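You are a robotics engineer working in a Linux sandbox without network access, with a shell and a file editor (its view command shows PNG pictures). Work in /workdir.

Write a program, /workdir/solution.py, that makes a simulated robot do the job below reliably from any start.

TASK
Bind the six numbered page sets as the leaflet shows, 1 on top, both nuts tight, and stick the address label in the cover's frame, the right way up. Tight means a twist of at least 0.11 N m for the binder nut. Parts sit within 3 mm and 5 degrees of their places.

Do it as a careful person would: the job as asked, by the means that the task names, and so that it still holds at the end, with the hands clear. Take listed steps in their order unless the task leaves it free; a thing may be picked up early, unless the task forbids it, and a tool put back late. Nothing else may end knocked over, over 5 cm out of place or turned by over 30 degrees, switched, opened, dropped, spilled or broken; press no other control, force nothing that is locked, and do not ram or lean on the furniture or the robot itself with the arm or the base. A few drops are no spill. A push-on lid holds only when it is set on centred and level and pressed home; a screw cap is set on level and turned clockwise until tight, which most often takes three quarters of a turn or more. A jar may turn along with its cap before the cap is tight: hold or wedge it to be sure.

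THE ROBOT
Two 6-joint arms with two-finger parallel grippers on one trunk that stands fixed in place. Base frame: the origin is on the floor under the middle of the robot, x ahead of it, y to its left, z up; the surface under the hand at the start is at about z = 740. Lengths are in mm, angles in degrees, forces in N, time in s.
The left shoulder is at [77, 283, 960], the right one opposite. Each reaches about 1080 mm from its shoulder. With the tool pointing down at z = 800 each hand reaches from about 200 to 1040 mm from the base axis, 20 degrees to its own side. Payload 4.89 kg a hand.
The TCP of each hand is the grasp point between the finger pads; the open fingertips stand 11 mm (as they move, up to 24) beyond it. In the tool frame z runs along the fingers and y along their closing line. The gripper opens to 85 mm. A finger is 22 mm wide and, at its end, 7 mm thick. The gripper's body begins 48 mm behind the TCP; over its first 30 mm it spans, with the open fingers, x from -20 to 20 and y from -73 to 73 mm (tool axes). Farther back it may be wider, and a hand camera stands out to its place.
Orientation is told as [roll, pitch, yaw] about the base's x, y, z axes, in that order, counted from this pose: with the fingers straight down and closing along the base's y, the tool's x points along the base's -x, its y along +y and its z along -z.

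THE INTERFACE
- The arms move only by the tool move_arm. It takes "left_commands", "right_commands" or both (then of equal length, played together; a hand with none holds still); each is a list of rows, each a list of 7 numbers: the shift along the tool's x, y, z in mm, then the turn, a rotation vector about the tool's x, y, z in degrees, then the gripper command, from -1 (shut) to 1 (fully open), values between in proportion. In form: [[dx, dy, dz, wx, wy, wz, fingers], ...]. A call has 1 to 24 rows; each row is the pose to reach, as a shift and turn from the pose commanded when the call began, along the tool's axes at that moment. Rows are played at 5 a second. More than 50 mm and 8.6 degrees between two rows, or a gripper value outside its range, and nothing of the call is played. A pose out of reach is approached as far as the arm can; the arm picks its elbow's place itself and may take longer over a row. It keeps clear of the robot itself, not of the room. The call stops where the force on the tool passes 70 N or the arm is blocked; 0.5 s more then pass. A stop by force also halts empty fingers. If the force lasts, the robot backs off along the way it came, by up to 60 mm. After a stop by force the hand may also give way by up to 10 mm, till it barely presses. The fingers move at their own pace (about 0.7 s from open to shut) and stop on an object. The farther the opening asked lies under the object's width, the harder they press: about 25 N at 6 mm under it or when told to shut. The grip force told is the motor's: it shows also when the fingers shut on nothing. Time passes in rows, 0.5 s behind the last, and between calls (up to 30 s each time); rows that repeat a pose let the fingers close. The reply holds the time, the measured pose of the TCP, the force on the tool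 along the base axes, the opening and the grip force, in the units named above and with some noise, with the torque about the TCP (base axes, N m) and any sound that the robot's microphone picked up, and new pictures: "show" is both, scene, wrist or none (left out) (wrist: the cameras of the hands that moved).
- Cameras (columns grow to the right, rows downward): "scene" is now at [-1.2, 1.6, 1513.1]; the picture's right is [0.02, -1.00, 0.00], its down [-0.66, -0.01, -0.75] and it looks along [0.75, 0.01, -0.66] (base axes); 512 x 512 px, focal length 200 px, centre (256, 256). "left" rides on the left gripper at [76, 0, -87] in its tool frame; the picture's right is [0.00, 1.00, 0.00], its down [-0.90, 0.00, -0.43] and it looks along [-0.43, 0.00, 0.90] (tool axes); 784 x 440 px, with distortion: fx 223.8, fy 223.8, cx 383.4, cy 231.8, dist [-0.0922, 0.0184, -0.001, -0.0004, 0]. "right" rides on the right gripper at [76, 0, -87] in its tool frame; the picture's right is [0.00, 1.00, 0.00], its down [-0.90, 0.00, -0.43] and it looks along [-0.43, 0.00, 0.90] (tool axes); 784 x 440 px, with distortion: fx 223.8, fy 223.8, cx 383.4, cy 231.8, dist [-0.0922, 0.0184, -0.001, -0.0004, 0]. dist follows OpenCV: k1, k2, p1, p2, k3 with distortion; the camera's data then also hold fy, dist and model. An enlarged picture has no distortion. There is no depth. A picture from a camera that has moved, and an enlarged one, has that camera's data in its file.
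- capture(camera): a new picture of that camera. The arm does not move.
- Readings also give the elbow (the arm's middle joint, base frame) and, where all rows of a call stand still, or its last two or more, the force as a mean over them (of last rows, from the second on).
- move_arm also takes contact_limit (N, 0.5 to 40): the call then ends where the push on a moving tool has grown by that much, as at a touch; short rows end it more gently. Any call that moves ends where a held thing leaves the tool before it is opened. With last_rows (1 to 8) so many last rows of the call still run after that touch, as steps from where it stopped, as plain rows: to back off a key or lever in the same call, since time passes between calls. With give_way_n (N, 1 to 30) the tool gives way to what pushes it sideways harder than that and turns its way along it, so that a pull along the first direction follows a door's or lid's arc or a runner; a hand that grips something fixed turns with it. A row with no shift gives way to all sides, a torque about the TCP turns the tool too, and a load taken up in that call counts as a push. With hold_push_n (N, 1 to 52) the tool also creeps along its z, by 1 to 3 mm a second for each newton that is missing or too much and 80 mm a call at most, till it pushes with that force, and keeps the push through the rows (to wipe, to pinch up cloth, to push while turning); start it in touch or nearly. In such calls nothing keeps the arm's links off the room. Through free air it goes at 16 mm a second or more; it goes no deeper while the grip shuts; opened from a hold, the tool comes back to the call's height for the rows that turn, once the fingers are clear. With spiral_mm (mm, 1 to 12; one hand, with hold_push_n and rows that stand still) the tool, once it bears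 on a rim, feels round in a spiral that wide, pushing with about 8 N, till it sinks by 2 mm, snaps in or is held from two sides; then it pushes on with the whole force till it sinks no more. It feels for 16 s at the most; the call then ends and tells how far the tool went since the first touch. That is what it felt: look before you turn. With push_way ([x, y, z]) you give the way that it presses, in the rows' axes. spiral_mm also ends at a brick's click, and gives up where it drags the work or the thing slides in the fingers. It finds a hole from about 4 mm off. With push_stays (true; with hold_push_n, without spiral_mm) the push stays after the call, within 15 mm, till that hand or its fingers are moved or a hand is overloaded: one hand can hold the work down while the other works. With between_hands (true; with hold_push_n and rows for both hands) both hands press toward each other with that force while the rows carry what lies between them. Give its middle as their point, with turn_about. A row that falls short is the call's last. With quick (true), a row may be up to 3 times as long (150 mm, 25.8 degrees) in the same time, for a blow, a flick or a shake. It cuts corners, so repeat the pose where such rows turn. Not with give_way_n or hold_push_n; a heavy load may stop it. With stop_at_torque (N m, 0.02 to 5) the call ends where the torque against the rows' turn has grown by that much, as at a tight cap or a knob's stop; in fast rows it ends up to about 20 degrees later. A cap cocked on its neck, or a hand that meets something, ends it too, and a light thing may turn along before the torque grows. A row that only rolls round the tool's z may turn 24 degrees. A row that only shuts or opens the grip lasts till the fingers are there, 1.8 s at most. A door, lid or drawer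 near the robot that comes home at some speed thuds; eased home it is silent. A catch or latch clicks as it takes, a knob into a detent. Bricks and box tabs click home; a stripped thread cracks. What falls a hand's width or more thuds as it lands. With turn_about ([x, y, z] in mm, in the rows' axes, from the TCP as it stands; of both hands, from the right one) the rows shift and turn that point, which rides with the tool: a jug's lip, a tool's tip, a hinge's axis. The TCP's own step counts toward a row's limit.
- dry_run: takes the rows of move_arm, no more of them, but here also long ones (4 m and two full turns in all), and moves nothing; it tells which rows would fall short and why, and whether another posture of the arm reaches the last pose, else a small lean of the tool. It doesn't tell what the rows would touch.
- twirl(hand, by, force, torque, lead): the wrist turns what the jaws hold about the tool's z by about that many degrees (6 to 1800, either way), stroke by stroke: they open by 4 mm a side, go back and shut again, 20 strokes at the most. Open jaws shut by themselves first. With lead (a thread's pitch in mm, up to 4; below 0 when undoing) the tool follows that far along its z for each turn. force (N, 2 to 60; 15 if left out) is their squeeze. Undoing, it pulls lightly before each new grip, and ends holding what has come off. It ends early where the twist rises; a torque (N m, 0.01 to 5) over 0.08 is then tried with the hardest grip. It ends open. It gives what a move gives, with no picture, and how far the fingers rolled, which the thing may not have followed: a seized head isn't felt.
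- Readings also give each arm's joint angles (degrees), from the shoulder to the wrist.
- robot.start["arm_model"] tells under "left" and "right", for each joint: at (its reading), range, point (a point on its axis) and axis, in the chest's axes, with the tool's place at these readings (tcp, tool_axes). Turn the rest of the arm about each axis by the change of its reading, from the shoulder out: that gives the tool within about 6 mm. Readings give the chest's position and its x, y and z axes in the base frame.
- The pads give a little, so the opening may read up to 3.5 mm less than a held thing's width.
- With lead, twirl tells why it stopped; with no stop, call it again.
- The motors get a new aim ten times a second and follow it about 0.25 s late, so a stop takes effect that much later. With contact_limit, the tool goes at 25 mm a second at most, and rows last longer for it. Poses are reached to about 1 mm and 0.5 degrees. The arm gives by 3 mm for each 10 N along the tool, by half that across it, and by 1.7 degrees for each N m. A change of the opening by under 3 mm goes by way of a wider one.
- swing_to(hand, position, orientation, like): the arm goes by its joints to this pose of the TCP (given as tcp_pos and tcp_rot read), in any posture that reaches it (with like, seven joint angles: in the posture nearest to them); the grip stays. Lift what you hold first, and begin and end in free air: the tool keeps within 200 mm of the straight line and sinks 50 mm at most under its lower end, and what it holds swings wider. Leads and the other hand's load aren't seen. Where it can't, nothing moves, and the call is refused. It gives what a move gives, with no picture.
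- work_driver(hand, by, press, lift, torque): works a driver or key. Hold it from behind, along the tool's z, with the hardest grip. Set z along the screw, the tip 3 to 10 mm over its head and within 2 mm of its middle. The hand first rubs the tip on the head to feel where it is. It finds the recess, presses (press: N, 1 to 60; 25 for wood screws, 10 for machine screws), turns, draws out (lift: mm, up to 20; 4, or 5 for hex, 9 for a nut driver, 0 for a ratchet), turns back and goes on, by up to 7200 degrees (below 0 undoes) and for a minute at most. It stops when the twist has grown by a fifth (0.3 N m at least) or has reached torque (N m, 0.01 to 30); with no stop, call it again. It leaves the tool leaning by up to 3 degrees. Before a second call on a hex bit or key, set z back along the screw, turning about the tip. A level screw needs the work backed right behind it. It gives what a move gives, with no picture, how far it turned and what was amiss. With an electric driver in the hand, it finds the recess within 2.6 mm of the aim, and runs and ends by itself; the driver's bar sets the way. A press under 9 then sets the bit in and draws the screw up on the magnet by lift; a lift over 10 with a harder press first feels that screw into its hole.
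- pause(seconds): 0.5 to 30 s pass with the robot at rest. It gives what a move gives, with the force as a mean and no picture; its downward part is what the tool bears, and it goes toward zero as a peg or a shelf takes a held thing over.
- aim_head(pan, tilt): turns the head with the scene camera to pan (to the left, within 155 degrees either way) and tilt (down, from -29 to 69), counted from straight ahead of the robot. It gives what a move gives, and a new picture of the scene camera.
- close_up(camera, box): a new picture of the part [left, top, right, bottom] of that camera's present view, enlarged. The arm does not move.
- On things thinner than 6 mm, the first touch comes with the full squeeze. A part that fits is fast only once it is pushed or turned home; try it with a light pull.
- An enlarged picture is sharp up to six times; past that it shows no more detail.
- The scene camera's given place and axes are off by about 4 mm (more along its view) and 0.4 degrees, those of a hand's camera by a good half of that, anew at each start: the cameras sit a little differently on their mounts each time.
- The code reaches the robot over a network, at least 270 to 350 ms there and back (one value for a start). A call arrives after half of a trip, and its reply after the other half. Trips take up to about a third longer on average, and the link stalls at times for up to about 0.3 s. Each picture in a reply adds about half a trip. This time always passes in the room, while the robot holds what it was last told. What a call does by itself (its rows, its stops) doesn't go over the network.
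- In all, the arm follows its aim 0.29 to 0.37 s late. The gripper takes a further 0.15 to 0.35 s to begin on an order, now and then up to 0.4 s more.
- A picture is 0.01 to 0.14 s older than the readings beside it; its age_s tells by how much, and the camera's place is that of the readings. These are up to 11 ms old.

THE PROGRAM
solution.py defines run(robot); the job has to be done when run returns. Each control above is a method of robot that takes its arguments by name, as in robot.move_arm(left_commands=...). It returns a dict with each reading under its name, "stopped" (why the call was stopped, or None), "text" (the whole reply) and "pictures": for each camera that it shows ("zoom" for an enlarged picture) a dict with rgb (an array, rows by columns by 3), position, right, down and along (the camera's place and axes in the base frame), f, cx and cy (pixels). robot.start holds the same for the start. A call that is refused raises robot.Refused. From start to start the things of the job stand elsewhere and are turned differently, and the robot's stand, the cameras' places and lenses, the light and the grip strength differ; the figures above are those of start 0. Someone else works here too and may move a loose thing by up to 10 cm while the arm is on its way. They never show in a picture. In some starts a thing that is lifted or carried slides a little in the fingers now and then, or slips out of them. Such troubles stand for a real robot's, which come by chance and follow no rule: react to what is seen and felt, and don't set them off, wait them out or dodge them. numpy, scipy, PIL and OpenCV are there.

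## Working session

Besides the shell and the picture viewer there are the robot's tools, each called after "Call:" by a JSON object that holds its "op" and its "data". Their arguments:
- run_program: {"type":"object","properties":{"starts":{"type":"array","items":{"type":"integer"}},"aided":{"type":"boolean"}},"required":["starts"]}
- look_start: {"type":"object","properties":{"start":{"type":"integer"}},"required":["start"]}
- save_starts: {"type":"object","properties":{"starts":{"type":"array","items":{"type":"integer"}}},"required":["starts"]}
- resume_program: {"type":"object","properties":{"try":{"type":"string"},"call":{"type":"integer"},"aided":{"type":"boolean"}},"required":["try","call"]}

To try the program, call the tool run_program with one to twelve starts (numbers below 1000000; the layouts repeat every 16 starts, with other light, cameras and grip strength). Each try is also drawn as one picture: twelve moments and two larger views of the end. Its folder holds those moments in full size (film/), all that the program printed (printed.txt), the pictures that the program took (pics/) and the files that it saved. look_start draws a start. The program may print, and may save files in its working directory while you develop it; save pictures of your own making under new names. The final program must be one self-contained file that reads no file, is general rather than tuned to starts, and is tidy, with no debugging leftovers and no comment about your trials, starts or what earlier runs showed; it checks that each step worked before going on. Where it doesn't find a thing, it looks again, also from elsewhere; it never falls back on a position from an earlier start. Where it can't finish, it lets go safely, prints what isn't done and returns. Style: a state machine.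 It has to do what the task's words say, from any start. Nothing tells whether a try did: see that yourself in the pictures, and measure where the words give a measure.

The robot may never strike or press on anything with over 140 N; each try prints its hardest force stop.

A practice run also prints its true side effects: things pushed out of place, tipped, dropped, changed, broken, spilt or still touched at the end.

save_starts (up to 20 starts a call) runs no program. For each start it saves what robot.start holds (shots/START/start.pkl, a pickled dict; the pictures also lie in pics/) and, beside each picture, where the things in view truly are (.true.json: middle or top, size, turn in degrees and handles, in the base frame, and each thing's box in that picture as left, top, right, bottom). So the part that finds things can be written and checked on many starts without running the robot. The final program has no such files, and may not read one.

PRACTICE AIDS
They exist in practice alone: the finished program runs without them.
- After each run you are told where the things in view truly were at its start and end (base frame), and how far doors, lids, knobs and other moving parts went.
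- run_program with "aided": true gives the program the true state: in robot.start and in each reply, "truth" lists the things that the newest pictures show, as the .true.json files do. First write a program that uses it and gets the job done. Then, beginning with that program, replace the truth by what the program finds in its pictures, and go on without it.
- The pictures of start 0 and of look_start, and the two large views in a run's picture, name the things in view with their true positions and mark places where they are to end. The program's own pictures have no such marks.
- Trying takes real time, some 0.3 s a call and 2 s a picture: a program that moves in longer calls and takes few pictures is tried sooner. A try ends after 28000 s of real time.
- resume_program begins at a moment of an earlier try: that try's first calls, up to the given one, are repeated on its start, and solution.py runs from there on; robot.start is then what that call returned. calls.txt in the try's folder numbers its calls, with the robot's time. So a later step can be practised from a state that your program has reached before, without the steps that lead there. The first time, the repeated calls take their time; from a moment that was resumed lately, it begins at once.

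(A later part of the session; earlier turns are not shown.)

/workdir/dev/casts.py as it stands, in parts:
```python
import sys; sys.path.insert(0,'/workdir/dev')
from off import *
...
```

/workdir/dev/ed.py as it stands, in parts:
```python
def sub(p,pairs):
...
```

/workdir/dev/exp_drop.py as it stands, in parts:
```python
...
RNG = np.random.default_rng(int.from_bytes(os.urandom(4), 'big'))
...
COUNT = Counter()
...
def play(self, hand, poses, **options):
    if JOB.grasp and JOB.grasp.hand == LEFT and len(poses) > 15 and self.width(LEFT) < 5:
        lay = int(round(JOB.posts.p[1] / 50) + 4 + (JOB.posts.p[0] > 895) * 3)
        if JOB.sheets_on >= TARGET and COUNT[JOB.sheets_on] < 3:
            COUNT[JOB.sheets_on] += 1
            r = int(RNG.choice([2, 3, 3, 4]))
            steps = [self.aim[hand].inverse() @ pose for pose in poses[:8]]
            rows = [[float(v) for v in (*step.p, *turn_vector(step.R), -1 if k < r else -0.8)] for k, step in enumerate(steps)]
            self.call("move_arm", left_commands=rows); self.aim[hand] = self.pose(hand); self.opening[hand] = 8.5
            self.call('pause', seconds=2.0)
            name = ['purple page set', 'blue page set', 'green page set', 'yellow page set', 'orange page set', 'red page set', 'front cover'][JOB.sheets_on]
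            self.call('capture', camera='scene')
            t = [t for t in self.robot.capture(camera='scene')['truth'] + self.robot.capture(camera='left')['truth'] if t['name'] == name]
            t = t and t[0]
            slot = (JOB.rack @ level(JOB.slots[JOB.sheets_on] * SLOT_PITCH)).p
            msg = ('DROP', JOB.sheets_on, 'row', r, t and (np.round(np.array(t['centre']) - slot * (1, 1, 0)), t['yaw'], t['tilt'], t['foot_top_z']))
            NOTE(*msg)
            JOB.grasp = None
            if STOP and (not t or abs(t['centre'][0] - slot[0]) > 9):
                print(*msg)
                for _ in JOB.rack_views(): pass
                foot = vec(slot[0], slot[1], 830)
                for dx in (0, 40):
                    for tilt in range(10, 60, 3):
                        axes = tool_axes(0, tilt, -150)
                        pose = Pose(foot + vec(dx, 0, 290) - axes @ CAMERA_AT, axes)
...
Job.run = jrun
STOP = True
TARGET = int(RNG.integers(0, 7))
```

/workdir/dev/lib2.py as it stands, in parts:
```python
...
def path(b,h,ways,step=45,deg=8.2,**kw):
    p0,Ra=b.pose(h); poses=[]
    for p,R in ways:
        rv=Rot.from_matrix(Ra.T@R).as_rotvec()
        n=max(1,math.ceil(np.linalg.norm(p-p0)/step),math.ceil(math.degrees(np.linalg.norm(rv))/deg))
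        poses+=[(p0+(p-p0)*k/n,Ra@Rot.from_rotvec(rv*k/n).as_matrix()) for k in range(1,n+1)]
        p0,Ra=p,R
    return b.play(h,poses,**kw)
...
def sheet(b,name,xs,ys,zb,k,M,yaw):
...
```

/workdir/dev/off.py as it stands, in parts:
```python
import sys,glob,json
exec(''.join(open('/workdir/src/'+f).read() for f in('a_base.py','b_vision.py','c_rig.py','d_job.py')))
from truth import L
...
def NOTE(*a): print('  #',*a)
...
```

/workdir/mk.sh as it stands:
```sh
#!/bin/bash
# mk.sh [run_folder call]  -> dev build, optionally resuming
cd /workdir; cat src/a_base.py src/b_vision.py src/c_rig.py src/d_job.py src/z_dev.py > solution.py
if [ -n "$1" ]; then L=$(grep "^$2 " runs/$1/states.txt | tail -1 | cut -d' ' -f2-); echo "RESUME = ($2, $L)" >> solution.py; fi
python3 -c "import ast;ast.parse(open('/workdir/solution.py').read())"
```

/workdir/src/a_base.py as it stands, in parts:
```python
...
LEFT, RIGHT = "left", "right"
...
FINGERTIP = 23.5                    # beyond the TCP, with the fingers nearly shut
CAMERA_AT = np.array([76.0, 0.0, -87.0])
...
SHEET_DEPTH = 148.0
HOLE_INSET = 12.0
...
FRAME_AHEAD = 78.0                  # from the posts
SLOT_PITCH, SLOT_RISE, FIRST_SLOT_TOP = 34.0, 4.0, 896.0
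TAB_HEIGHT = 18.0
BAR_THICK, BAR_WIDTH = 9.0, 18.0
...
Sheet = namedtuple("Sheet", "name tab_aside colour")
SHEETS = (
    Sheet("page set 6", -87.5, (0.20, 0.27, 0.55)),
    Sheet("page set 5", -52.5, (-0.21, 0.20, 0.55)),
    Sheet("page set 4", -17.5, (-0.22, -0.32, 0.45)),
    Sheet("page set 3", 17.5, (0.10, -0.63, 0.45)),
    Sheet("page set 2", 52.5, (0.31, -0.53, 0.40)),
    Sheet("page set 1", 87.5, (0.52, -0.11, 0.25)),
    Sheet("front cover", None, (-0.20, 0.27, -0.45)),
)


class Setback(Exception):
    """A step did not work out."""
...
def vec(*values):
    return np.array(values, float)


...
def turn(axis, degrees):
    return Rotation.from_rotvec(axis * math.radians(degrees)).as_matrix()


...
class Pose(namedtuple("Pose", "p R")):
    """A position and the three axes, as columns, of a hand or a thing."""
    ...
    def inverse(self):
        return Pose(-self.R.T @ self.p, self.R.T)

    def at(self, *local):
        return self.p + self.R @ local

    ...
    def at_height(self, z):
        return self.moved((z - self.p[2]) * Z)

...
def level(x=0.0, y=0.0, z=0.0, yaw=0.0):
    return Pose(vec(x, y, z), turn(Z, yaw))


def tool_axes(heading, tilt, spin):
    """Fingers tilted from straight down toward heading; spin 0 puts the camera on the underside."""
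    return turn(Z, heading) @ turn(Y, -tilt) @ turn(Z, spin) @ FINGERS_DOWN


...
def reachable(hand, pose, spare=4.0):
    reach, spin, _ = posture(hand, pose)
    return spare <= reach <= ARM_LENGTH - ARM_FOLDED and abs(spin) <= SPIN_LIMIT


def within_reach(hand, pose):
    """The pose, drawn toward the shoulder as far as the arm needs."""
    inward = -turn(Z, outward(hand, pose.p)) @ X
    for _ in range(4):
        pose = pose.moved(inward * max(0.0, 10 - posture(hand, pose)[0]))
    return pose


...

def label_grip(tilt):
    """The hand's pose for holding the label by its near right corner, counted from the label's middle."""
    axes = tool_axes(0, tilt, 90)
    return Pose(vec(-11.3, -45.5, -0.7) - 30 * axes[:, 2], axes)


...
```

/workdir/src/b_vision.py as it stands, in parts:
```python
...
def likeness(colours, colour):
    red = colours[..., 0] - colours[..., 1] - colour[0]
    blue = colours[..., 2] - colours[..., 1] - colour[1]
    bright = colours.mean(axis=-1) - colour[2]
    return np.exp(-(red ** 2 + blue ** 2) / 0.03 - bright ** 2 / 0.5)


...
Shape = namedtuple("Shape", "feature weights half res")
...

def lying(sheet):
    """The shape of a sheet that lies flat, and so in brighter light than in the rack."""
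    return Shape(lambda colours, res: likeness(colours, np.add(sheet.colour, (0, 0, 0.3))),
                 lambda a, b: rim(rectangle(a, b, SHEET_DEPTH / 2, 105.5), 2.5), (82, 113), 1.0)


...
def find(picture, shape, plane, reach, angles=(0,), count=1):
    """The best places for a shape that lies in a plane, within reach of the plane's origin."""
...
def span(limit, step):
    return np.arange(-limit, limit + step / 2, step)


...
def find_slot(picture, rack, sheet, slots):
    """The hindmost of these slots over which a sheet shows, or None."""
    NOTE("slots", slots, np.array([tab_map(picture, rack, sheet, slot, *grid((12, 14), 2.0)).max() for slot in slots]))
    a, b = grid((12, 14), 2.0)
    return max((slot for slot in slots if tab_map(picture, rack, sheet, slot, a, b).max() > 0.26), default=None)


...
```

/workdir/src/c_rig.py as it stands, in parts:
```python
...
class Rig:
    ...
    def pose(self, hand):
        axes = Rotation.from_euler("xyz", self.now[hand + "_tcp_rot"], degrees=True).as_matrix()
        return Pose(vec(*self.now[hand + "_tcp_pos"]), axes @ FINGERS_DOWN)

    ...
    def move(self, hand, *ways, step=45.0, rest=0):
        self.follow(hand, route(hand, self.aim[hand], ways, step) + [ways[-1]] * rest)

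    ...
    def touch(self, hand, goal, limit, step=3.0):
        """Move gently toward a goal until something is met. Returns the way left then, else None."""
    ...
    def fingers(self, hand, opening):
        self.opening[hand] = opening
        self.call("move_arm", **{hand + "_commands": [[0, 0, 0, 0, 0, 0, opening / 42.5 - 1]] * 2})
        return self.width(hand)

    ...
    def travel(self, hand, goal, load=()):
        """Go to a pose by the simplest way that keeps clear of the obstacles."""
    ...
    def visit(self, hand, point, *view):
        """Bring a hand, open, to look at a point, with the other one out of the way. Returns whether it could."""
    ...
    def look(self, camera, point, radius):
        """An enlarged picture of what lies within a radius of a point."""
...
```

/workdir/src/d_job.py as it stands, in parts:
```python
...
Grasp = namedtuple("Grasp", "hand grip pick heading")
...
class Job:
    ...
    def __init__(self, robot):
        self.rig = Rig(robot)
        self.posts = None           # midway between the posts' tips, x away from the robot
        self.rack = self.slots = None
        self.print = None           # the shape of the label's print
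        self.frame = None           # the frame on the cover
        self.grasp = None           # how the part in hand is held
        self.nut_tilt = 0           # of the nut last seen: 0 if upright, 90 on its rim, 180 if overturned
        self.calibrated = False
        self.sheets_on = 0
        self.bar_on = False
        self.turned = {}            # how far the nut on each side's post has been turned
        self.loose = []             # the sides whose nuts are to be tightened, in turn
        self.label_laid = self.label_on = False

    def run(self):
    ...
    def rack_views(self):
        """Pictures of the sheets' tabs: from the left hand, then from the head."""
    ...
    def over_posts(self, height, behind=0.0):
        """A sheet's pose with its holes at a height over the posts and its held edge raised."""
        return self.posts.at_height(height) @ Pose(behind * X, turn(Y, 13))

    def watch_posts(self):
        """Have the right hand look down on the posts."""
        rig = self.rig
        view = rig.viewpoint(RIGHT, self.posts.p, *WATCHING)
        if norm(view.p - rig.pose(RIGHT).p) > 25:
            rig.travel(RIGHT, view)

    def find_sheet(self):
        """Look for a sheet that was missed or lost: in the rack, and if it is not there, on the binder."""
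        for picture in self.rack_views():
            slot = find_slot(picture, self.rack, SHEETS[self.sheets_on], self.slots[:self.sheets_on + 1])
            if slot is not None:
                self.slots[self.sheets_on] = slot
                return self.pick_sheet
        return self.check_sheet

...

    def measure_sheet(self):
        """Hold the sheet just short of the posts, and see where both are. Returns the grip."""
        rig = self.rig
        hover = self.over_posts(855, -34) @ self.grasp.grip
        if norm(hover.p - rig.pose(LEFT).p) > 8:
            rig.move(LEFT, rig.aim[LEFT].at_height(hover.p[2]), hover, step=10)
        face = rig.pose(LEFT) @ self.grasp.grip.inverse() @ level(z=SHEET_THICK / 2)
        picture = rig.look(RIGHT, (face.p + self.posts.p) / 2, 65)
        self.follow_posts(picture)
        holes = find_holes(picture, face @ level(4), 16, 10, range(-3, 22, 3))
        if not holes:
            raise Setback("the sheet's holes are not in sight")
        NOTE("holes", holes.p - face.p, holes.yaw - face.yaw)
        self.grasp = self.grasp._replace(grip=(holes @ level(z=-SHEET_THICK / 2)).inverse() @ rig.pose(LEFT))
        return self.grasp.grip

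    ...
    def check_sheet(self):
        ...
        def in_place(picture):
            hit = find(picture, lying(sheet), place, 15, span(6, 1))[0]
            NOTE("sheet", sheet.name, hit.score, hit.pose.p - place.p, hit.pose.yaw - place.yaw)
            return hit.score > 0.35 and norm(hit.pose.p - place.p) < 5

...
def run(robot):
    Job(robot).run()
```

```bash
cd /workdir && cat dev/ed.py && rm -rf dev/src_065 && cp -r src dev/src_065 && cd dev && cat > /tmp/e.py <<'E'
import sys; sys.path.insert(0,'/workdir/dev')
from ed import sub
sub('a_base.py',[("SLOT_PITCH, SLOT_RISE, FIRST_SLOT_TOP = 34.0, 4.0, 896.0\n","SLOT_PITCH, SLOT_RISE, SLOT_DEPTH = 34.0, 4.0, 40.0\nFIRST_SLOT_TOP = 896.0              # of the sheet that stands in it\n")])
s=open('/workdir/src/d_job.py').read()
i=s.index("    def find_sheet(self):"); j=s.index("    def measure_sheet(self):")
new='''    def in_rack(self, shift=(0, 0, 0), lean=0.0):
        """The next sheet's pose when it leans forward, its lower edge shifted from the bottom of its slot."""
        slot = self.slots[self.sheets_on]
        foot = self.rack.at_height(FIRST_SLOT_TOP + slot * SLOT_RISE - SHEET_DEPTH) @ level(slot * SLOT_PITCH - 2)
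        return foot @ Pose(vec(*shift), turn(Y, 90 - lean)) @ level(-HOLE_INSET)

    def find_perch(self):
        """The shift and the lean of the next sheet if it stands on a rim of its slot, else None."""
        rig, point = self.rig, self.in_rack((-10, 0, 70)).p
        if not rig.visit(LEFT, point, -165, 300, 36):
            return None
        picture = rig.look(LEFT, point - 40 * X, 200)
        shape, middle = face(SHEETS[self.sheets_on].colour), level(HOLE_INSET - SHEET_DEPTH / 2)
        stances = itertools.product(span(12, 4), [SLOT_DEPTH], range(10, 57, 2))
        stances = [*stances, *itertools.product((0, -SLOT_PITCH), [0], span(8, 2))]
        hits = {(x, z, lean): find(picture, shape, self.in_rack((x, 0, z), lean) @ middle, (2, 10))[0]
                for x, z, lean in stances}
        (x, z, lean), hit = max(hits.items(), key=lambda item: item[1].score)
        NOTE("perch", hit.score, x, z, lean, self.in_rack().inverse().at(*hit.pose.p)[1], max(h.score for k, h in hits.items() if k[1] != z), picture.camera.p - point)
        return ((x, self.in_rack().inverse().at(*hit.pose.p)[1], z), lean) if z and hit.score > 0.15 else None

    def find_sheet(self):
        """Look for a sheet that was missed or lost: on the rack, in it, and if it is not there, on the binder."""
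        self.perch = self.find_perch()
        if self.perch:
            return self.retrieve_sheet
        for picture in self.rack_views():
            slot = find_slot(picture, self.rack, SHEETS[self.sheets_on], self.slots[:self.sheets_on + 1])
            if slot is not None:
                self.slots[self.sheets_on] = slot
                return self.pick_sheet
        return self.check_sheet

    def take_sheet(self, sheet, ways):
        """Bring the open fingers gently along these ways, and shut them on a sheet."""
        rig = self.rig
        if any(rig.touch(LEFT, way, 8, step=15) is not None for way in ways):
            raise Setback("the fingers met something over the rack")
        if not 0.9 < rig.fingers(LEFT, 0) < 4.5:
            raise Setback("no sheet is between the fingers")
        self.grasp = Grasp(LEFT, sheet.inverse() @ rig.pose(LEFT), ways[-1], self.posts.yaw)

    def carry_sheet(self, stances):
        """Lift the sheet out of the rack through these shifts and leans, and bring it before the posts."""
        ways = [self.in_rack(*stance) for stance in (*stances, ((5, 0, 125), 25), ((0, 0, 185), 45))]
        ways += [self.posts.at_height(height) @ Pose(vec(x, y, 0), turn(Y, slope))
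                 for x, y, height, slope in ((-175, 200, 970, 25), (-175, 60, 950, 14), (-130, 0, 875, 13))]
        ways.append(self.over_posts(857, -34))
        self.rig.move(LEFT, *[within_reach(LEFT, way @ self.grasp.grip) for way in ways])

    def pick_sheet(self):
        rig = self.rig
        self.watch_posts()
        standing = self.in_rack()
        pick = standing @ sheet_grip(self.in_rack((0, 0, 20), 1.5))
        top = Pose(standing.at(HOLE_INSET - SHEET_DEPTH, 0, 0), self.rack.R)
        hovers = [top @ Pose(shift, turn(Y, -lean)) @ top.inverse() @ pick
                  for shift, lean in ((vec(-30, 0, 95), 18), (vec(0, 0, 42), 6))]
        rig.opening[LEFT] = 22.0
        rig.travel(LEFT, within_reach(LEFT, hovers[0]))
        rig.move(LEFT, hovers[1])
        self.take_sheet(standing, [pick])
        self.carry_sheet((((0, 0, 20), 1.5), ((0, 0, 44), 4), ((6, 0, 80), 10)))
        return self.thread_sheet

    def retrieve_sheet(self):
        """Raise a sheet that leans on its neighbour by its tab, and take it by the middle of its edge."""
        rig, (shift, lean), tab = self.rig, self.perch, SHEETS[self.sheets_on].tab_aside or 0
        self.watch_posts()
        leaning, raised = self.in_rack(shift, lean), self.in_rack(shift, min(lean, 22))
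        grip = sheet_grip(raised @ level(-55, tab))
        rig.opening[LEFT] = 22.0
        rig.travel(LEFT, within_reach(LEFT, leaning @ level(-90, tab) @ grip))
        rig.move(LEFT, leaning @ level(-55, tab) @ grip)
        self.take_sheet(raised, [way @ grip for way in (leaning @ level(-22, tab), raised @ level(0, tab), raised)])
        self.carry_sheet(())
        return self.thread_sheet

'''
s=s[:i]+new+s[j:]
open('/workdir/src/d_job.py','w').write(s)
sub('d_job.py',[("        self.rack = self.slots = None\n","        self.rack = self.slots = None\n        self.perch = None           # how a sheet that has slipped stands on the rack\n"),
("            hit = find(picture, lying(sheet), place, 15, span(6, 1))[0]\n","            hit = find(picture, face(np.add(sheet.colour, LYING_FLAT)), place, 15, span(6, 1))[0]\n")])
sub('b_vision.py',[('''def lying(sheet):
    """The shape of a sheet that lies flat, and so in brighter light than in the rack."""
    return Shape(lambda colours, res: likeness(colours, np.add(sheet.colour, (0, 0, 0.3))),
''','''def sheet_face(colour):
    return Shape(lambda colours, res: likeness(colours, colour),
''')])
s=open('/workdir/src/d_job.py').read().replace("= face(SHEETS","= sheet_face(SHEETS").replace(", face(np.add",", sheet_face(np.add"); open('/workdir/src/d_job.py','w').write(s)
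sub('a_base.py',[('''    Sheet("front cover", None, (-0.20, 0.27, -0.45)),
)
''','''    Sheet("front cover", None, (-0.20, 0.27, -0.45)),
)
LYING_FLAT = (0, 0, 0.3)            # a sheet gets more light on the stack than in the rack
'''),
('''def label_grip(tilt):''','''def sheet_grip(sheet):
    """The left hand's pose for holding a sheet's edge, counted from the sheet; aslant if it must be to reach it."""
    for aslant in (0, 10, 20, 30):
        axes = turn(Z, -aslant) @ tool_axes(0, 90, 90)
        grip = Pose((HOLE_INSET - SHEET_DEPTH + 18.5) * X - FINGERTIP * axes[:, 2], axes)
        if reachable(LEFT, sheet @ grip, 8):
            break
    return grip


def label_grip(tilt):''')])
E
python3 /tmp/e.py; cat > /tmp/t.py <<'E'
import sys; sys.path.insert(0,'/workdir/dev')
from off import *
for a in (0,20):
    print(np.abs(turn(Y,-90)@turn(X,-a)@tool_axes(0,0,90)-turn(Z,-a)@tool_axes(0,90,90)).max())
E
python3 /tmp/t.py; sed -n 80,200p mock.py
```

```text
def sub(p,pairs):
    p='/workdir/src/'+p
    s=open(p).read()
    for a,b in pairs:
        if isinstance(a,tuple):
            assert s.count(a[0])==1,(p,a,s.count(a[0]))
            i=s.index(a[0]); j=s.index(a[1],i) if a[1] else len(s); s=s[:i]+b+s[j:]
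        else:
            assert s.count(a)==1,(p,a,s.count(a)); s=s.replace(a,b)
    open(p,'w').write(s)
0.0
7.594372760115068e-17
    def plan_rolls():
        r=_pr(); m.righted[len(j.turned)]=r[0].p[:2]; return r
    j.plan_rolls=plan_rolls
    m.set=0
    _lg=j.let_go
    def let_go(k): m.set+=k is BINDER_NUT; _lg(k)
    j.let_go=let_go
    find_nut_on_post=lambda pic,top: top if j.loose or m.set>len(j.turned) else None
    find_holes=lambda pic,plane,*a:plane
    find_post_tips=lambda pic,posts,*a:[posts.at(0,-40,0),posts.at(0,40,0)]
    find_rack=lambda *a:(level(B[0]-120,B[1]+290,800),[3,1,4,0,5,2,6])
    fit_mount=lambda s,p:(level(),p)
    t=time.time(); j.run()
    print(n,m.drag,'t',round(m.t),'calls',m.calls,'looks',m.looks,'cpu',round(time.time()-t),m.worst)
if __name__=='__main__':
    for n in map(int,sys.argv[1:]) if sys.argv[1:] else range(16): run1(n)
```

```bash
cd /workdir/dev && python3 - <<'E'
s=open('mock.py').read()
s=s.replace("    t=time.time(); j.run()\n",'''    if os.environ.get('PERCH'):
        def pick_sheet():
            k=j.sheets_on; j.find_perch(); cam=j.rig.pose(LEFT).at(*CAMERA_AT)-j.in_rack().p
            if k in(1,4): print(k,cam.round(),end=' ')
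            j.perch=((-8,2,40),[16,22,34,20,45,20,20][k]); return j.retrieve_sheet()
        j.pick_sheet=pick_sheet; j.pick_bar=lambda:None
    t=time.time(); j.run()
''')
open('mock.py','w').write(s)
E
(PERCH=1 timeout 280 python3 mock.py 0 1 2 3 4 5 6 7 > /tmp/a.txt & PERCH=1 timeout 280 python3 mock.py 8 9 10 11 12 13 14 15 > /tmp/b.txt; wait); cat /tmp/a.txt /tmp/b.txt | sed 's/Not done.*//'
```

```text
1 [-207. -306.  225.] 4 [-343. -306.  217.] 
0 [0. 0. 0.] t 261 calls 112 looks 29 cpu 1 {('thread_sheet', 'wrist1'): 15, ('pick_sheet', 'rack'): 2}
1 [-207. -306.  225.] 4 [-343. -306.  217.] 
1 [0. 0. 0.] t 248 calls 109 looks 28 cpu 1 {('thread_sheet', 'wrist1'): 14, ('pick_sheet', 'rack'): 2}
1 [-207. -306.  225.] 4 [-343. -306.  217.] 
2 [0. 0. 0.] t 261 calls 112 looks 29 cpu 1 {('thread_sheet', 'wrist1'): 15, ('pick_sheet', 'rack'): 2}
1 [-207. -306.  225.] 4 [-343. -306.  217.] 
3 [0. 0. 0.] t 261 calls 112 looks 29 cpu 1 {('thread_sheet', 'wrist1'): 15, ('pick_sheet', 'rack'): 2}
1 [-207. -306.  225.] 4 [-343. -306.  217.] 
4 [0. 0. 0.] t 260 calls 112 looks 29 cpu 1 {('thread_sheet', 'wrist1'): 15, ('pick_sheet', 'rack'): 2}
1 [-207. -306.  225.] 4 [-343. -306.  217.] 
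5 [0. 0. 0.] t 261 calls 112 looks 29 cpu 1 {('thread_sheet', 'wrist1'): 15, ('pick_sheet', 'rack'): 2}
1 [-207. -306.  225.] 4 [-343. -306.  217.] 
6 [0. 0. 0.] t 261 calls 112 looks 29 cpu 1 {('thread_sheet', 'wrist1'): 15, ('pick_sheet', 'rack'): 2}
1 [-207. -306.  225.] 4 [-343. -306.  217.] 
7 [0. 0. 0.] t 262 calls 112 looks 29 cpu 1 {('thread_sheet', 'wrist1'): 15, ('pick_sheet', 'rack'): 2}
1 [-207. -306.  225.] 4 [-343. -306.  217.] 
8 [0. 0. 0.] t 260 calls 112 looks 29 cpu 1 {('thread_sheet', 'wrist1'): 15, ('pick_sheet', 'rack'): 2}
1 [-207. -306.  225.] 4 [-343. -306.  217.] 
9 [0. 0. 0.] t 260 calls 112 looks 29 cpu 1 {('thread_sheet', 'wrist1'): 15, ('pick_sheet', 'rack'): 2}
1 [-207. -306.  225.] 4 [-343. -306.  217.] 
10 [0. 0. 0.] t 250 calls 109 looks 28 cpu 1 {('thread_sheet', 'wrist1'): 16, ('pick_sheet', 'rack'): 2}
1 [-207. -306.  225.] 4 [-343. -306.  217.] 
11 [0. 0. 0.] t 248 calls 109 looks 28 cpu 1 {('thread_sheet', 'wrist1'): 15, ('pick_sheet', 'rack'): 2}
1 [-207. -306.  225.] 4 [-343. -306.  217.] 
12 [0. 0. 0.] t 261 calls 112 looks 29 cpu 1 {('thread_sheet', 'wrist1'): 15, ('pick_sheet', 'rack'): 2}
1 [-207. -306.  225.] 4 [-343. -306.  217.] 
13 [0. 0. 0.] t 261 calls 112 looks 29 cpu 1 {('thread_sheet', 'wrist1'): 15, ('pick_sheet', 'rack'): 2}
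1 [-207. -306.  225.] 4 [-343. -306.  217.] 
14 [0. 0. 0.] t 250 calls 109 looks 28 cpu 1 {('thread_sheet', 'wrist1'): 15, ('pick_sheet', 'rack'): 2}
1 [-207. -306.  225.] 4 [-343. -306.  217.] 
15 [0. 0. 0.] t 248 calls 109 looks 28 cpu 1 {('thread_sheet', 'wrist1'): 16, ('pick_sheet', 'rack'): 2}
```

```bash
cd /workdir/dev && for v in "-150, 300, 36" "170, 300, 36"; do sed -i "s/rig.visit(LEFT, point, [-0-9]*, 300, 36)/rig.visit(LEFT, point, $v)/" ../src/d_job.py; PERCH=1 timeout 280 python3 mock.py | sed 's/Not done.*//' | paste - - | sed 's/\[0. 0. 0.\].*cpu//; s/(.thread_sheet., .wrist1.): 1.//'; done
```

```text
1 [-89.  69. 351.] 4 [-92.  67. 351.] 	0  2 {, ('pick_sheet', 'rack'): 2}
1 [-99.  56. 351.] 4 [-100.   56.  351.] 	1  2 {, ('pick_sheet', 'rack'): 2}
1 [-94.  63. 351.] 4 [-96.  62. 351.] 	2  2 {, ('pick_sheet', 'rack'): 2}
1 [-89.  69. 351.] 4 [-92.  67. 351.] 	3  2 {, ('pick_sheet', 'rack'): 2}
1 [-89.  69. 351.] 4 [-92.  67. 351.] 	4  2 {, ('pick_sheet', 'rack'): 2}
1 [-89.  69. 351.] 4 [-92.  67. 351.] 	5  2 {, ('pick_sheet', 'rack'): 2}
1 [-94.  63. 351.] 4 [-96.  62. 351.] 	6  2 {, ('pick_sheet', 'rack'): 2}
1 [-94.  63. 351.] 4 [-96.  62. 351.] 	7  2 {, ('pick_sheet', 'rack'): 2}
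1 [-94.  63. 351.] 4 [-96.  62. 351.] 	8  2 {, ('pick_sheet', 'rack'): 2}
1 [-89.  69. 351.] 4 [-92.  67. 351.] 	9  2 {, ('pick_sheet', 'rack'): 2}
1 [-68.  88. 351.] 4 [-74.  84. 351.] 	10  2 {, ('pick_sheet', 'rack'): 2}
1 [-86.  74. 351.] 4 [-88.  71. 351.] 	11  2 {, ('pick_sheet', 'rack'): 2}
1 [-94.  63. 351.] 4 [-96.  62. 351.] 	12  2 {, ('pick_sheet', 'rack'): 2}
1 [-89.  69. 351.] 4 [-92.  67. 351.] 	13  2 {, ('pick_sheet', 'rack'): 2}
1 [-81.  78. 351.] 4 [-84.  75. 351.] 	14  2 {, ('pick_sheet', 'rack'): 2}
1 [-79.  80. 351.] 4 [-83.  76. 351.] 	15  2 {, ('pick_sheet', 'rack'): 2}
1 [-93.  -2. 358.] 4 [-93.  -5. 358.] 	0  2 {, ('pick_sheet', 'rack'): 2}
1 [-92. -15. 358.] 4 [-92. -15. 358.] 	1  2 {, ('pick_sheet', 'rack'): 2}
1 [-93.  -8. 358.] 4 [-93. -10. 358.] 	2  2 {, ('pick_sheet', 'rack'): 2}
1 [-93.  -2. 358.] 4 [-93.  -5. 358.] 	3  2 {, ('pick_sheet', 'rack'): 2}
1 [-93.  -2. 358.] 4 [-93.  -5. 358.] 	4  2 {, ('pick_sheet', 'rack'): 2}
1 [-93.  -2. 358.] 4 [-93.  -5. 358.] 	5  2 {, ('pick_sheet', 'rack'): 2}
1 [-93.  -8. 358.] 4 [-93. -10. 358.] 	6  1 {, ('pick_sheet', 'rack'): 2}
1 [-93.  -8. 358.] 4 [-93. -10. 358.] 	7  1 {, ('pick_sheet', 'rack'): 2}
1 [-93.  -8. 358.] 4 [-93. -10. 358.] 	8  2 {, ('pick_sheet', 'rack'): 2}
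1 [-93.  -2. 358.] 4 [-93.  -5. 358.] 	9  2 {, ('pick_sheet', 'rack'): 2}
1 [-91.  20. 358.] 4 [-92.  15. 358.] 	10  1 {, ('pick_sheet', 'rack'): 2}
1 [-93.   3. 358.] 4 [-93.  -1. 358.] 	11  2 {, ('pick_sheet', 'rack'): 2}
1 [-93.  -8. 358.] 4 [-93. -10. 358.] 	12  1 {, ('pick_sheet', 'rack'): 2}
1 [-93.  -2. 358.] 4 [-93.  -5. 358.] 	13  1 {, ('pick_sheet', 'rack'): 2}
1 [-93.   8. 358.] 4 [-93.   4. 358.] 	14  2 {, ('pick_sheet', 'rack'): 2}
1 [-93.  10. 358.] 4 [-93.   5. 358.] 	15  1 {, ('pick_sheet', 'rack'): 2}
```

```bash
cd /workdir/dev && sed -i "s/rig.visit(LEFT, point, [-0-9]*, 300, 36)/rig.visit(LEFT, point, 170, 290, 21)/" ../src/d_job.py; sed -i 's/if k in(1,4)/if k in(1,4,6)/' mock.py; PERCH=1 timeout 280 python3 mock.py | sed 's/Not done.*//' | paste - - | sed 's/\[0. 0. 0.\].*cpu//; s/(.thread_sheet., .wrist1.): 1.//'
```

```text
1 [-17. -17. 359.] 4 [-17. -17. 359.] 6 [-17. -17. 359.] 	0  1 {, ('pick_sheet', 'rack'): 2}
1 [-15. -17. 359.] 4 [-15. -17. 359.] 6 [-15. -17. 359.] 	1  1 {, ('pick_sheet', 'rack'): 2}
1 [-16. -17. 359.] 4 [-16. -17. 359.] 6 [-16. -17. 359.] 	2  1 {, ('pick_sheet', 'rack'): 2}
1 [-17. -17. 359.] 4 [-17. -17. 359.] 6 [-17. -17. 359.] 	3  1 {, ('pick_sheet', 'rack'): 2}
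1 [-17. -17. 359.] 4 [-17. -17. 359.] 6 [-17. -17. 359.] 	4  1 {, ('pick_sheet', 'rack'): 2}
1 [-17. -17. 359.] 4 [-17. -17. 359.] 6 [-17. -17. 359.] 	5  1 {, ('pick_sheet', 'rack'): 2}
1 [-16. -17. 359.] 4 [-16. -17. 359.] 6 [-16. -17. 359.] 	6  1 {, ('pick_sheet', 'rack'): 2}
1 [-16. -17. 359.] 4 [-16. -17. 359.] 6 [-16. -17. 359.] 	7  1 {, ('pick_sheet', 'rack'): 2}
1 [-16. -17. 359.] 4 [-16. -17. 359.] 6 [-16. -17. 359.] 	8  1 {, ('pick_sheet', 'rack'): 2}
1 [-17. -17. 359.] 4 [-17. -17. 359.] 6 [-17. -17. 359.] 	9  1 {, ('pick_sheet', 'rack'): 2}
1 [-21. -14. 359.] 4 [-20. -15. 359.] 6 [-20. -15. 359.] 	10  1 {, ('pick_sheet', 'rack'): 2}
1 [-18. -16. 359.] 4 [-18. -16. 359.] 6 [-17. -16. 359.] 	11  1 {, ('pick_sheet', 'rack'): 2}
1 [-16. -17. 359.] 4 [-16. -17. 359.] 6 [-16. -17. 359.] 	12  1 {, ('pick_sheet', 'rack'): 2}
1 [-17. -17. 359.] 4 [-17. -17. 359.] 6 [-17. -17. 359.] 	13  1 {, ('pick_sheet', 'rack'): 2}
1 [-19. -16. 359.] 4 [-18. -16. 359.] 6 [-18. -16. 359.] 	14  1 {, ('pick_sheet', 'rack'): 2}
1 [-20. -15. 359.] 4 [-19. -16. 359.] 6 [-19. -16. 359.] 	15  1 {, ('pick_sheet', 'rack'): 2}
```

```bash
cd /workdir/dev && python3 - <<'E'
from ed import sub
sub('d_job.py',[(("        rig, point = self.rig, self.in_rack((-10","        shape, middle = sheet_face"),'''        if not self.rig.visit(LEFT, self.in_rack((35, 0, 80)).p, 170, 290, 21):
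            return None
        picture = self.rig.look(LEFT, self.in_rack((-50, 0, 80)).p, 170)
'''),(", picture.camera.p - point)",")")])
s=open('exp_drop.py').read()
s=s.replace("STOP = True\nTARGET = int(RNG.integers(0, 7))","STOP = False\nTARGETS = (0, 1, 2, 4, 6)\nJob.pick_bar = lambda self: self.finish\n").replace("JOB.sheets_on >= TARGET and COUNT[JOB.sheets_on] < 3","JOB.sheets_on in TARGETS and COUNT[JOB.sheets_on] < 1").replace("RNG.choice([2, 3, 3, 4])","RNG.choice([1, 2, 3, 3, 4, 4, 5])").replace("            NOTE(*msg)\n","            NOTE(*msg); print(*msg)\n")
open('exp_drop.py','w').write(s)
E
PERCH=1 timeout 280 python3 mock.py | sed 's/Not done.*//' | paste - - | sed 's/\[0. 0. 0.\].*cpu//; s/(.thread_sheet., .wrist1.): 1.//'; cd ..; ./mk.sh; cat dev/exp_drop.py >> solution.py
```

```text
1 [ 28. -17. 369.] 4 [ 28. -17. 369.] 6 [ 28. -17. 369.] 	0  1 {, ('pick_sheet', 'rack'): 2}
1 [ 30. -17. 369.] 4 [ 30. -17. 369.] 6 [ 30. -17. 369.] 	1  1 {, ('pick_sheet', 'rack'): 2}
1 [ 29. -17. 369.] 4 [ 29. -17. 369.] 6 [ 29. -17. 369.] 	2  1 {, ('pick_sheet', 'rack'): 2}
1 [ 28. -17. 369.] 4 [ 28. -17. 369.] 6 [ 28. -17. 369.] 	3  1 {, ('pick_sheet', 'rack'): 2}
1 [ 28. -17. 369.] 4 [ 28. -17. 369.] 6 [ 28. -17. 369.] 	4  1 {, ('pick_sheet', 'rack'): 2}
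1 [ 28. -17. 369.] 4 [ 28. -17. 369.] 6 [ 28. -17. 369.] 	5  1 {, ('pick_sheet', 'rack'): 2}
1 [ 29. -17. 369.] 4 [ 29. -17. 369.] 6 [ 29. -17. 369.] 	6  1 {, ('pick_sheet', 'rack'): 2}
1 [ 29. -17. 369.] 4 [ 29. -17. 369.] 6 [ 29. -17. 369.] 	7  2 {, ('pick_sheet', 'rack'): 2}
1 [ 29. -17. 369.] 4 [ 29. -17. 369.] 6 [ 29. -17. 369.] 	8  1 {, ('pick_sheet', 'rack'): 2}
1 [ 28. -17. 369.] 4 [ 28. -17. 369.] 6 [ 28. -17. 369.] 	9  1 {, ('pick_sheet', 'rack'): 2}
1 [ 24. -14. 369.] 4 [ 25. -15. 369.] 6 [ 25. -15. 369.] 	10  1 {, ('pick_sheet', 'rack'): 2}
1 [ 27. -16. 369.] 4 [ 28. -16. 369.] 6 [ 28. -17. 369.] 	11  1 {, ('pick_sheet', 'rack'): 2}
1 [ 29. -17. 369.] 4 [ 29. -17. 369.] 6 [ 29. -17. 369.] 	12  1 {, ('pick_sheet', 'rack'): 2}
1 [ 28. -17. 369.] 4 [ 28. -17. 369.] 6 [ 28. -17. 369.] 	13  1 {, ('pick_sheet', 'rack'): 2}
1 [ 26. -16. 369.] 4 [ 27. -16. 369.] 6 [ 27. -16. 369.] 	14  1 {, ('pick_sheet', 'rack'): 2}
1 [ 26. -16. 369.] 4 [ 27. -16. 369.] 6 [ 27. -16. 369.] 	15  1 {, ('pick_sheet', 'rack'): 2}
```

Call:
{"op": "run_program", "data": {"starts": [263,270,250,251,252,253,254,255,257,1029,1074,1080], "aided": true}}

```text
start 263: the program ran to its end; ended at 1008 s after 478 calls; force stops 0; side effects: none; picture: runs/066_start263/film.png
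truly, at the start (base frame, mm): red page set middle [755.0, 340.0, 839.0], turned -90.0 degrees; orange page set middle [857.0, 340.0, 851.0], turned -90.0 degrees; yellow page set middle [687.0, 340.0, 831.0], turned -90.0 degrees; green page set middle [823.0, 340.0, 847.0], turned -90.0 degrees; blue page set middle [721.0, 340.0, 835.0], turned -90.0 degrees; purple page set middle [789.0, 340.0, 843.0], turned -90.0 degrees; front cover middle [891.0, 340.0, 846.0], turned -90.0 degrees; address label middle [771.0, -290.0, 815.0], turned -98.0 degrees; clamp bar middle [705.0, 33.0, 744.0], turned 58.0 degrees; binder nut middle [778.0, -123.0, 746.0], turned 94.0 degrees; binder nut middle [726.0, -78.0, 746.0], turned -35.0 degrees; post binder middle [810.0, 50.0, 818.0], turned -90.0 degrees
truly, at the end (base frame, mm): red page set middle [755.0, 340.0, 839.0], turned -90.0 degrees; orange page set middle [857.0, 340.0, 851.0], turned -90.0 degrees; yellow page set middle [687.0, 340.0, 831.0], turned -90.0 degrees; green page set middle [823.0, 340.0, 847.0], turned -90.0 degrees; blue page set middle [721.0, 340.0, 835.0], turned -90.0 degrees; purple page set middle [806.0, 340.0, 878.0], turned -90.0 degrees; front cover middle [891.0, 340.0, 846.0], turned -90.0 degrees; address label middle [771.0, -290.0, 815.0], turned -98.0 degrees; clamp bar middle [705.0, 33.0, 744.0], turned 58.0 degrees; binder nut middle [778.0, -123.0, 746.0], turned 94.0 degrees; binder nut middle [726.0, -78.0, 746.0], turned -35.0 degrees
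DROP 0 row 4 (array([ 13.,   1., 878.]), -90.0, 110, [800.0, 957.0])
pick_sheet: dropped
check_sheet: page set 6 does not lie in its place
check_sheet: page set 6 does not lie in its place
check_sheet: page set 6 does not lie in its place
check_sheet: page set 6 does not lie in its place
check_sheet: page set 6 does not lie in its place
check_sheet: page set 6 does not lie in its place
check_sheet: page set 6 does not lie in its place
check_sheet: page set 6 does not lie in its place
check_sheet: page set 6 does not lie in its place
check_sheet: page set 6 does not lie in its place
check_sheet: page set 6 does not lie in its place
check_sheet: page set 6 does not lie in its place
check_sheet: page set 6 does not lie in its place
check_sheet: page set 6 does not lie in its place
check_sheet: page set 6 does not lie in its place
check_sheet: page set 6 does not lie in its place
check_sheet: page set 6 does not lie in its place
check_sheet: page set 6 does not lie in its place
check_sheet: page set 6 does not lie in its place
check_sheet: page set 6 does not lie in its place
check_sheet: page set 6 does not lie in its place
check_sheet: page set 6 does not lie in its place
check_sheet: page set 6 does not lie in its place
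check_sheet: page set 6 does not lie in its place
check_sheet: page set 6 does not lie in its place
check_sheet: page set 6 does not lie in its place
check_sheet: page set 6 does not lie in its place
check_sheet: page set 6 does not lie in its place
check_sheet: page set 6 does not lie in its place
Not done: page set 6, page set 5, page set 4, page set 3, page set 2, page set 1, front cover, clamp bar, nut, nut, label

start 270: the program ran to its end; ended at 995 s after 448 calls; force stops 0; side effects: none; picture: runs/066_start270/film.png
truly, at the start (base frame, mm): red page set middle [805.0, 190.0, 839.0], turned -90.0 degrees; orange page set middle [907.0, 190.0, 851.0], turned -90.0 degrees; yellow page set middle [737.0, 190.0, 831.0], turned -90.0 degrees; green page set middle [873.0, 190.0, 847.0], turned -90.0 degrees; blue page set middle [771.0, 190.0, 835.0], turned -90.0 degrees; purple page set middle [839.0, 190.0, 843.0], turned -90.0 degrees; front cover middle [941.0, 190.0, 846.0], turned -90.0 degrees; address label middle [724.0, -498.0, 815.0], turned -78.0 degrees; clamp bar middle [945.0, -340.0, 744.0], turned 67.0 degrees; binder nut middle [702.0, -345.0, 746.0], turned 89.0 degrees; binder nut middle [806.0, -264.0, 746.0], turned -93.0 degrees
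truly, at the end (base frame, mm): red page set middle [801.0, 190.0, 839.0], turned -90.0 degrees; orange page set middle [907.0, 190.0, 851.0], turned -90.0 degrees; yellow page set middle [737.0, 190.0, 831.0], turned -90.0 degrees; green page set middle [873.0, 190.0, 847.0], turned -90.0 degrees; blue page set middle [771.0, 190.0, 835.0], turned -90.0 degrees; purple page set middle [811.0, 215.0, 830.0], turned -90.0 degrees; front cover middle [941.0, 190.0, 846.0], turned -90.0 degrees; address label middle [724.0, -498.0, 815.0], turned -78.0 degrees; clamp bar middle [945.0, -340.0, 744.0], turned 67.0 degrees; binder nut middle [702.0, -345.0, 746.0], turned 89.0 degrees; binder nut middle [806.0, -264.0, 746.0], turned -93.0 degrees
DROP 0 row 5 (array([-30.,  25., 830.]), -90.0, 82, [748.0, 913.0])
pick_sheet: dropped
check_sheet: page set 6 does not lie in its place
check_sheet: page set 6 does not lie in its place
retrieve_sheet: no sheet is between the fingers
check_sheet: page set 6 does not lie in its place
check_sheet: page set 6 does not lie in its place
retrieve_sheet: no sheet is between the fingers
check_sheet: page set 6 does not lie in its place
retrieve_sheet: no sheet is between the fingers
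check_sheet: page set 6 does not lie in its place
retrieve_sheet: no sheet is between the fingers
check_sheet: page set 6 does not lie in its place
check_sheet: page set 6 does not lie in its place
retrieve_sheet: no sheet is between the fingers
retrieve_sheet: no sheet is between the fingers
check_sheet: page set 6 does not lie in its place
check_sheet: page set 6 does not lie in its place
check_sheet: page set 6 does not lie in its place
retrieve_sheet: no sheet is between the fingers
check_sheet: page set 6 does not lie in its place
check_sheet: page set 6 does not lie in its place
retrieve_sheet: no sheet is between the fingers
check_sheet: page set 6 does not lie in its place
retrieve_sheet: no sheet is between the fingers
check_sheet: page set 6 does not lie in its place
check_sheet: page set 6 does not lie in its place
retrieve_sheet: no sheet is between the fingers
check_sheet: page set 6 does not lie in its place
check_sheet: page set 6 does not lie in its place
check_sheet: page set 6 does not lie in its place
Not done: page set 6, page set 5, page set 4, page set 3, page set 2, page set 1, front cover, clamp bar, nut, nut, label

start 250: the program ran to its end; ended at 1077 s after 512 calls; force stops 0; side effects: none; picture: runs/066_start250/film.png
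truly, at the start (base frame, mm): red page set middle [755.0, 90.0, 839.0], turned -90.0 degrees; orange page set middle [857.0, 90.0, 851.0], turned -90.0 degrees; yellow page set middle [687.0, 90.0, 831.0], turned -90.0 degrees; green page set middle [823.0, 90.0, 847.0], turned -90.0 degrees; blue page set middle [721.0, 90.0, 835.0], turned -90.0 degrees; purple page set middle [789.0, 90.0, 843.0], turned -90.0 degrees; front cover middle [891.0, 90.0, 846.0], turned -90.0 degrees; address label middle [743.0, -595.0, 815.0], turned -75.0 degrees; clamp bar middle [931.0, -78.0, 744.0], turned 104.0 degrees; binder nut middle [843.0, -450.0, 746.0], turned -95.0 degrees; binder nut middle [765.0, -377.0, 746.0], turned 75.0 degrees; post binder middle [810.0, -200.0, 818.0], turned -90.0 degrees; label feeder middle [790.0, -582.0, 777.0], turned -75.0 degrees
truly, at the end (base frame, mm): red page set middle [751.0, 90.0, 839.0], turned -90.0 degrees; orange page set middle [857.0, 90.0, 851.0], turned -90.0 degrees; yellow page set middle [684.0, 90.0, 831.0], turned -90.0 degrees; green page set middle [823.0, 90.0, 847.0], turned -90.0 degrees; blue page set middle [694.0, 85.0, 830.0], turned -90.0 degrees; purple page set middle [800.0, -200.0, 804.0], turned -90.0 degrees; front cover middle [891.0, 90.0, 846.0], turned -90.0 degrees; address label middle [743.0, -595.0, 815.0], turned -75.0 degrees; clamp bar middle [931.0, -78.0, 744.0], turned 104.0 degrees; binder nut middle [843.0, -450.0, 746.0], turned -95.0 degrees; binder nut middle [765.0, -377.0, 746.0], turned 75.0 degrees
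DROP 0 row 5 (array([-29.,   7., 880.]), -92.0, 73, [800.0, 960.0])
pick_sheet: dropped
DROP 1 row 4 (array([-29.,  -5., 830.]), -90.0, 82, [748.0, 913.0])
pick_sheet: dropped
check_sheet: page set 5 does not lie in its place
check_sheet: page set 5 does not lie in its place
check_sheet: page set 5 does not lie in its place
check_sheet: page set 5 does not lie in its place
check_sheet: page set 5 does not lie in its place
check_sheet: page set 5 does not lie in its place
check_sheet: page set 5 does not lie in its place
check_sheet: page set 5 does not lie in its place
check_sheet: page set 5 does not lie in its place
check_sheet: page set 5 does not lie in its place
check_sheet: page set 5 does not lie in its place
check_sheet: page set 5 does not lie in its place
check_sheet: page set 5 does not lie in its place
check_sheet: page set 5 does not lie in its place
check_sheet: page set 5 does not lie in its place
check_sheet: page set 5 does not lie in its place
check_sheet: page set 5 does not lie in its place
check_sheet: page set 5 does not lie in its place
check_sheet: page set 5 does not lie in its place
check_sheet: page set 5 does not lie in its place
check_sheet: page set 5 does not lie in its place
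check_sheet: page set 5 does not lie in its place
check_sheet: page set 5 does not lie in its place
check_sheet: page set 5 does not lie in its place
check_sheet: page set 5 does not lie in its place
check_sheet: page set 5 does not lie in its place
check_sheet: page set 5 does not lie in its place
check_sheet: page set 5 does not lie in its place
check_sheet: page set 5 does not lie in its place
Not done: page set 5, page set 4, page set 3, page set 2, page set 1, front cover, clamp bar, nut, nut, label

start 251: the program ran to its end; ended at 1102 s after 477 calls; force stops 0; side effects: none; picture: runs/066_start251/film.png
truly, at the start (base frame, mm): red page set middle [805.0, 240.0, 839.0], turned -90.0 degrees; orange page set middle [907.0, 240.0, 851.0], turned -90.0 degrees; yellow page set middle [737.0, 240.0, 831.0], turned -90.0 degrees; green page set middle [873.0, 240.0, 847.0], turned -90.0 degrees; blue page set middle [771.0, 240.0, 835.0], turned -90.0 degrees; purple page set middle [839.0, 240.0, 843.0], turned -90.0 degrees; front cover middle [941.0, 240.0, 846.0], turned -90.0 degrees; address label middle [751.0, -423.0, 815.0], turned -68.0 degrees; clamp bar middle [940.0, -258.0, 744.0], turned -20.0 degrees; binder nut middle [722.0, -149.0, 746.0], turned -34.0 degrees; binder nut middle [788.0, -271.0, 746.0], turned 89.0 degrees; post binder middle [860.0, -50.0, 818.0], turned -90.0 degrees
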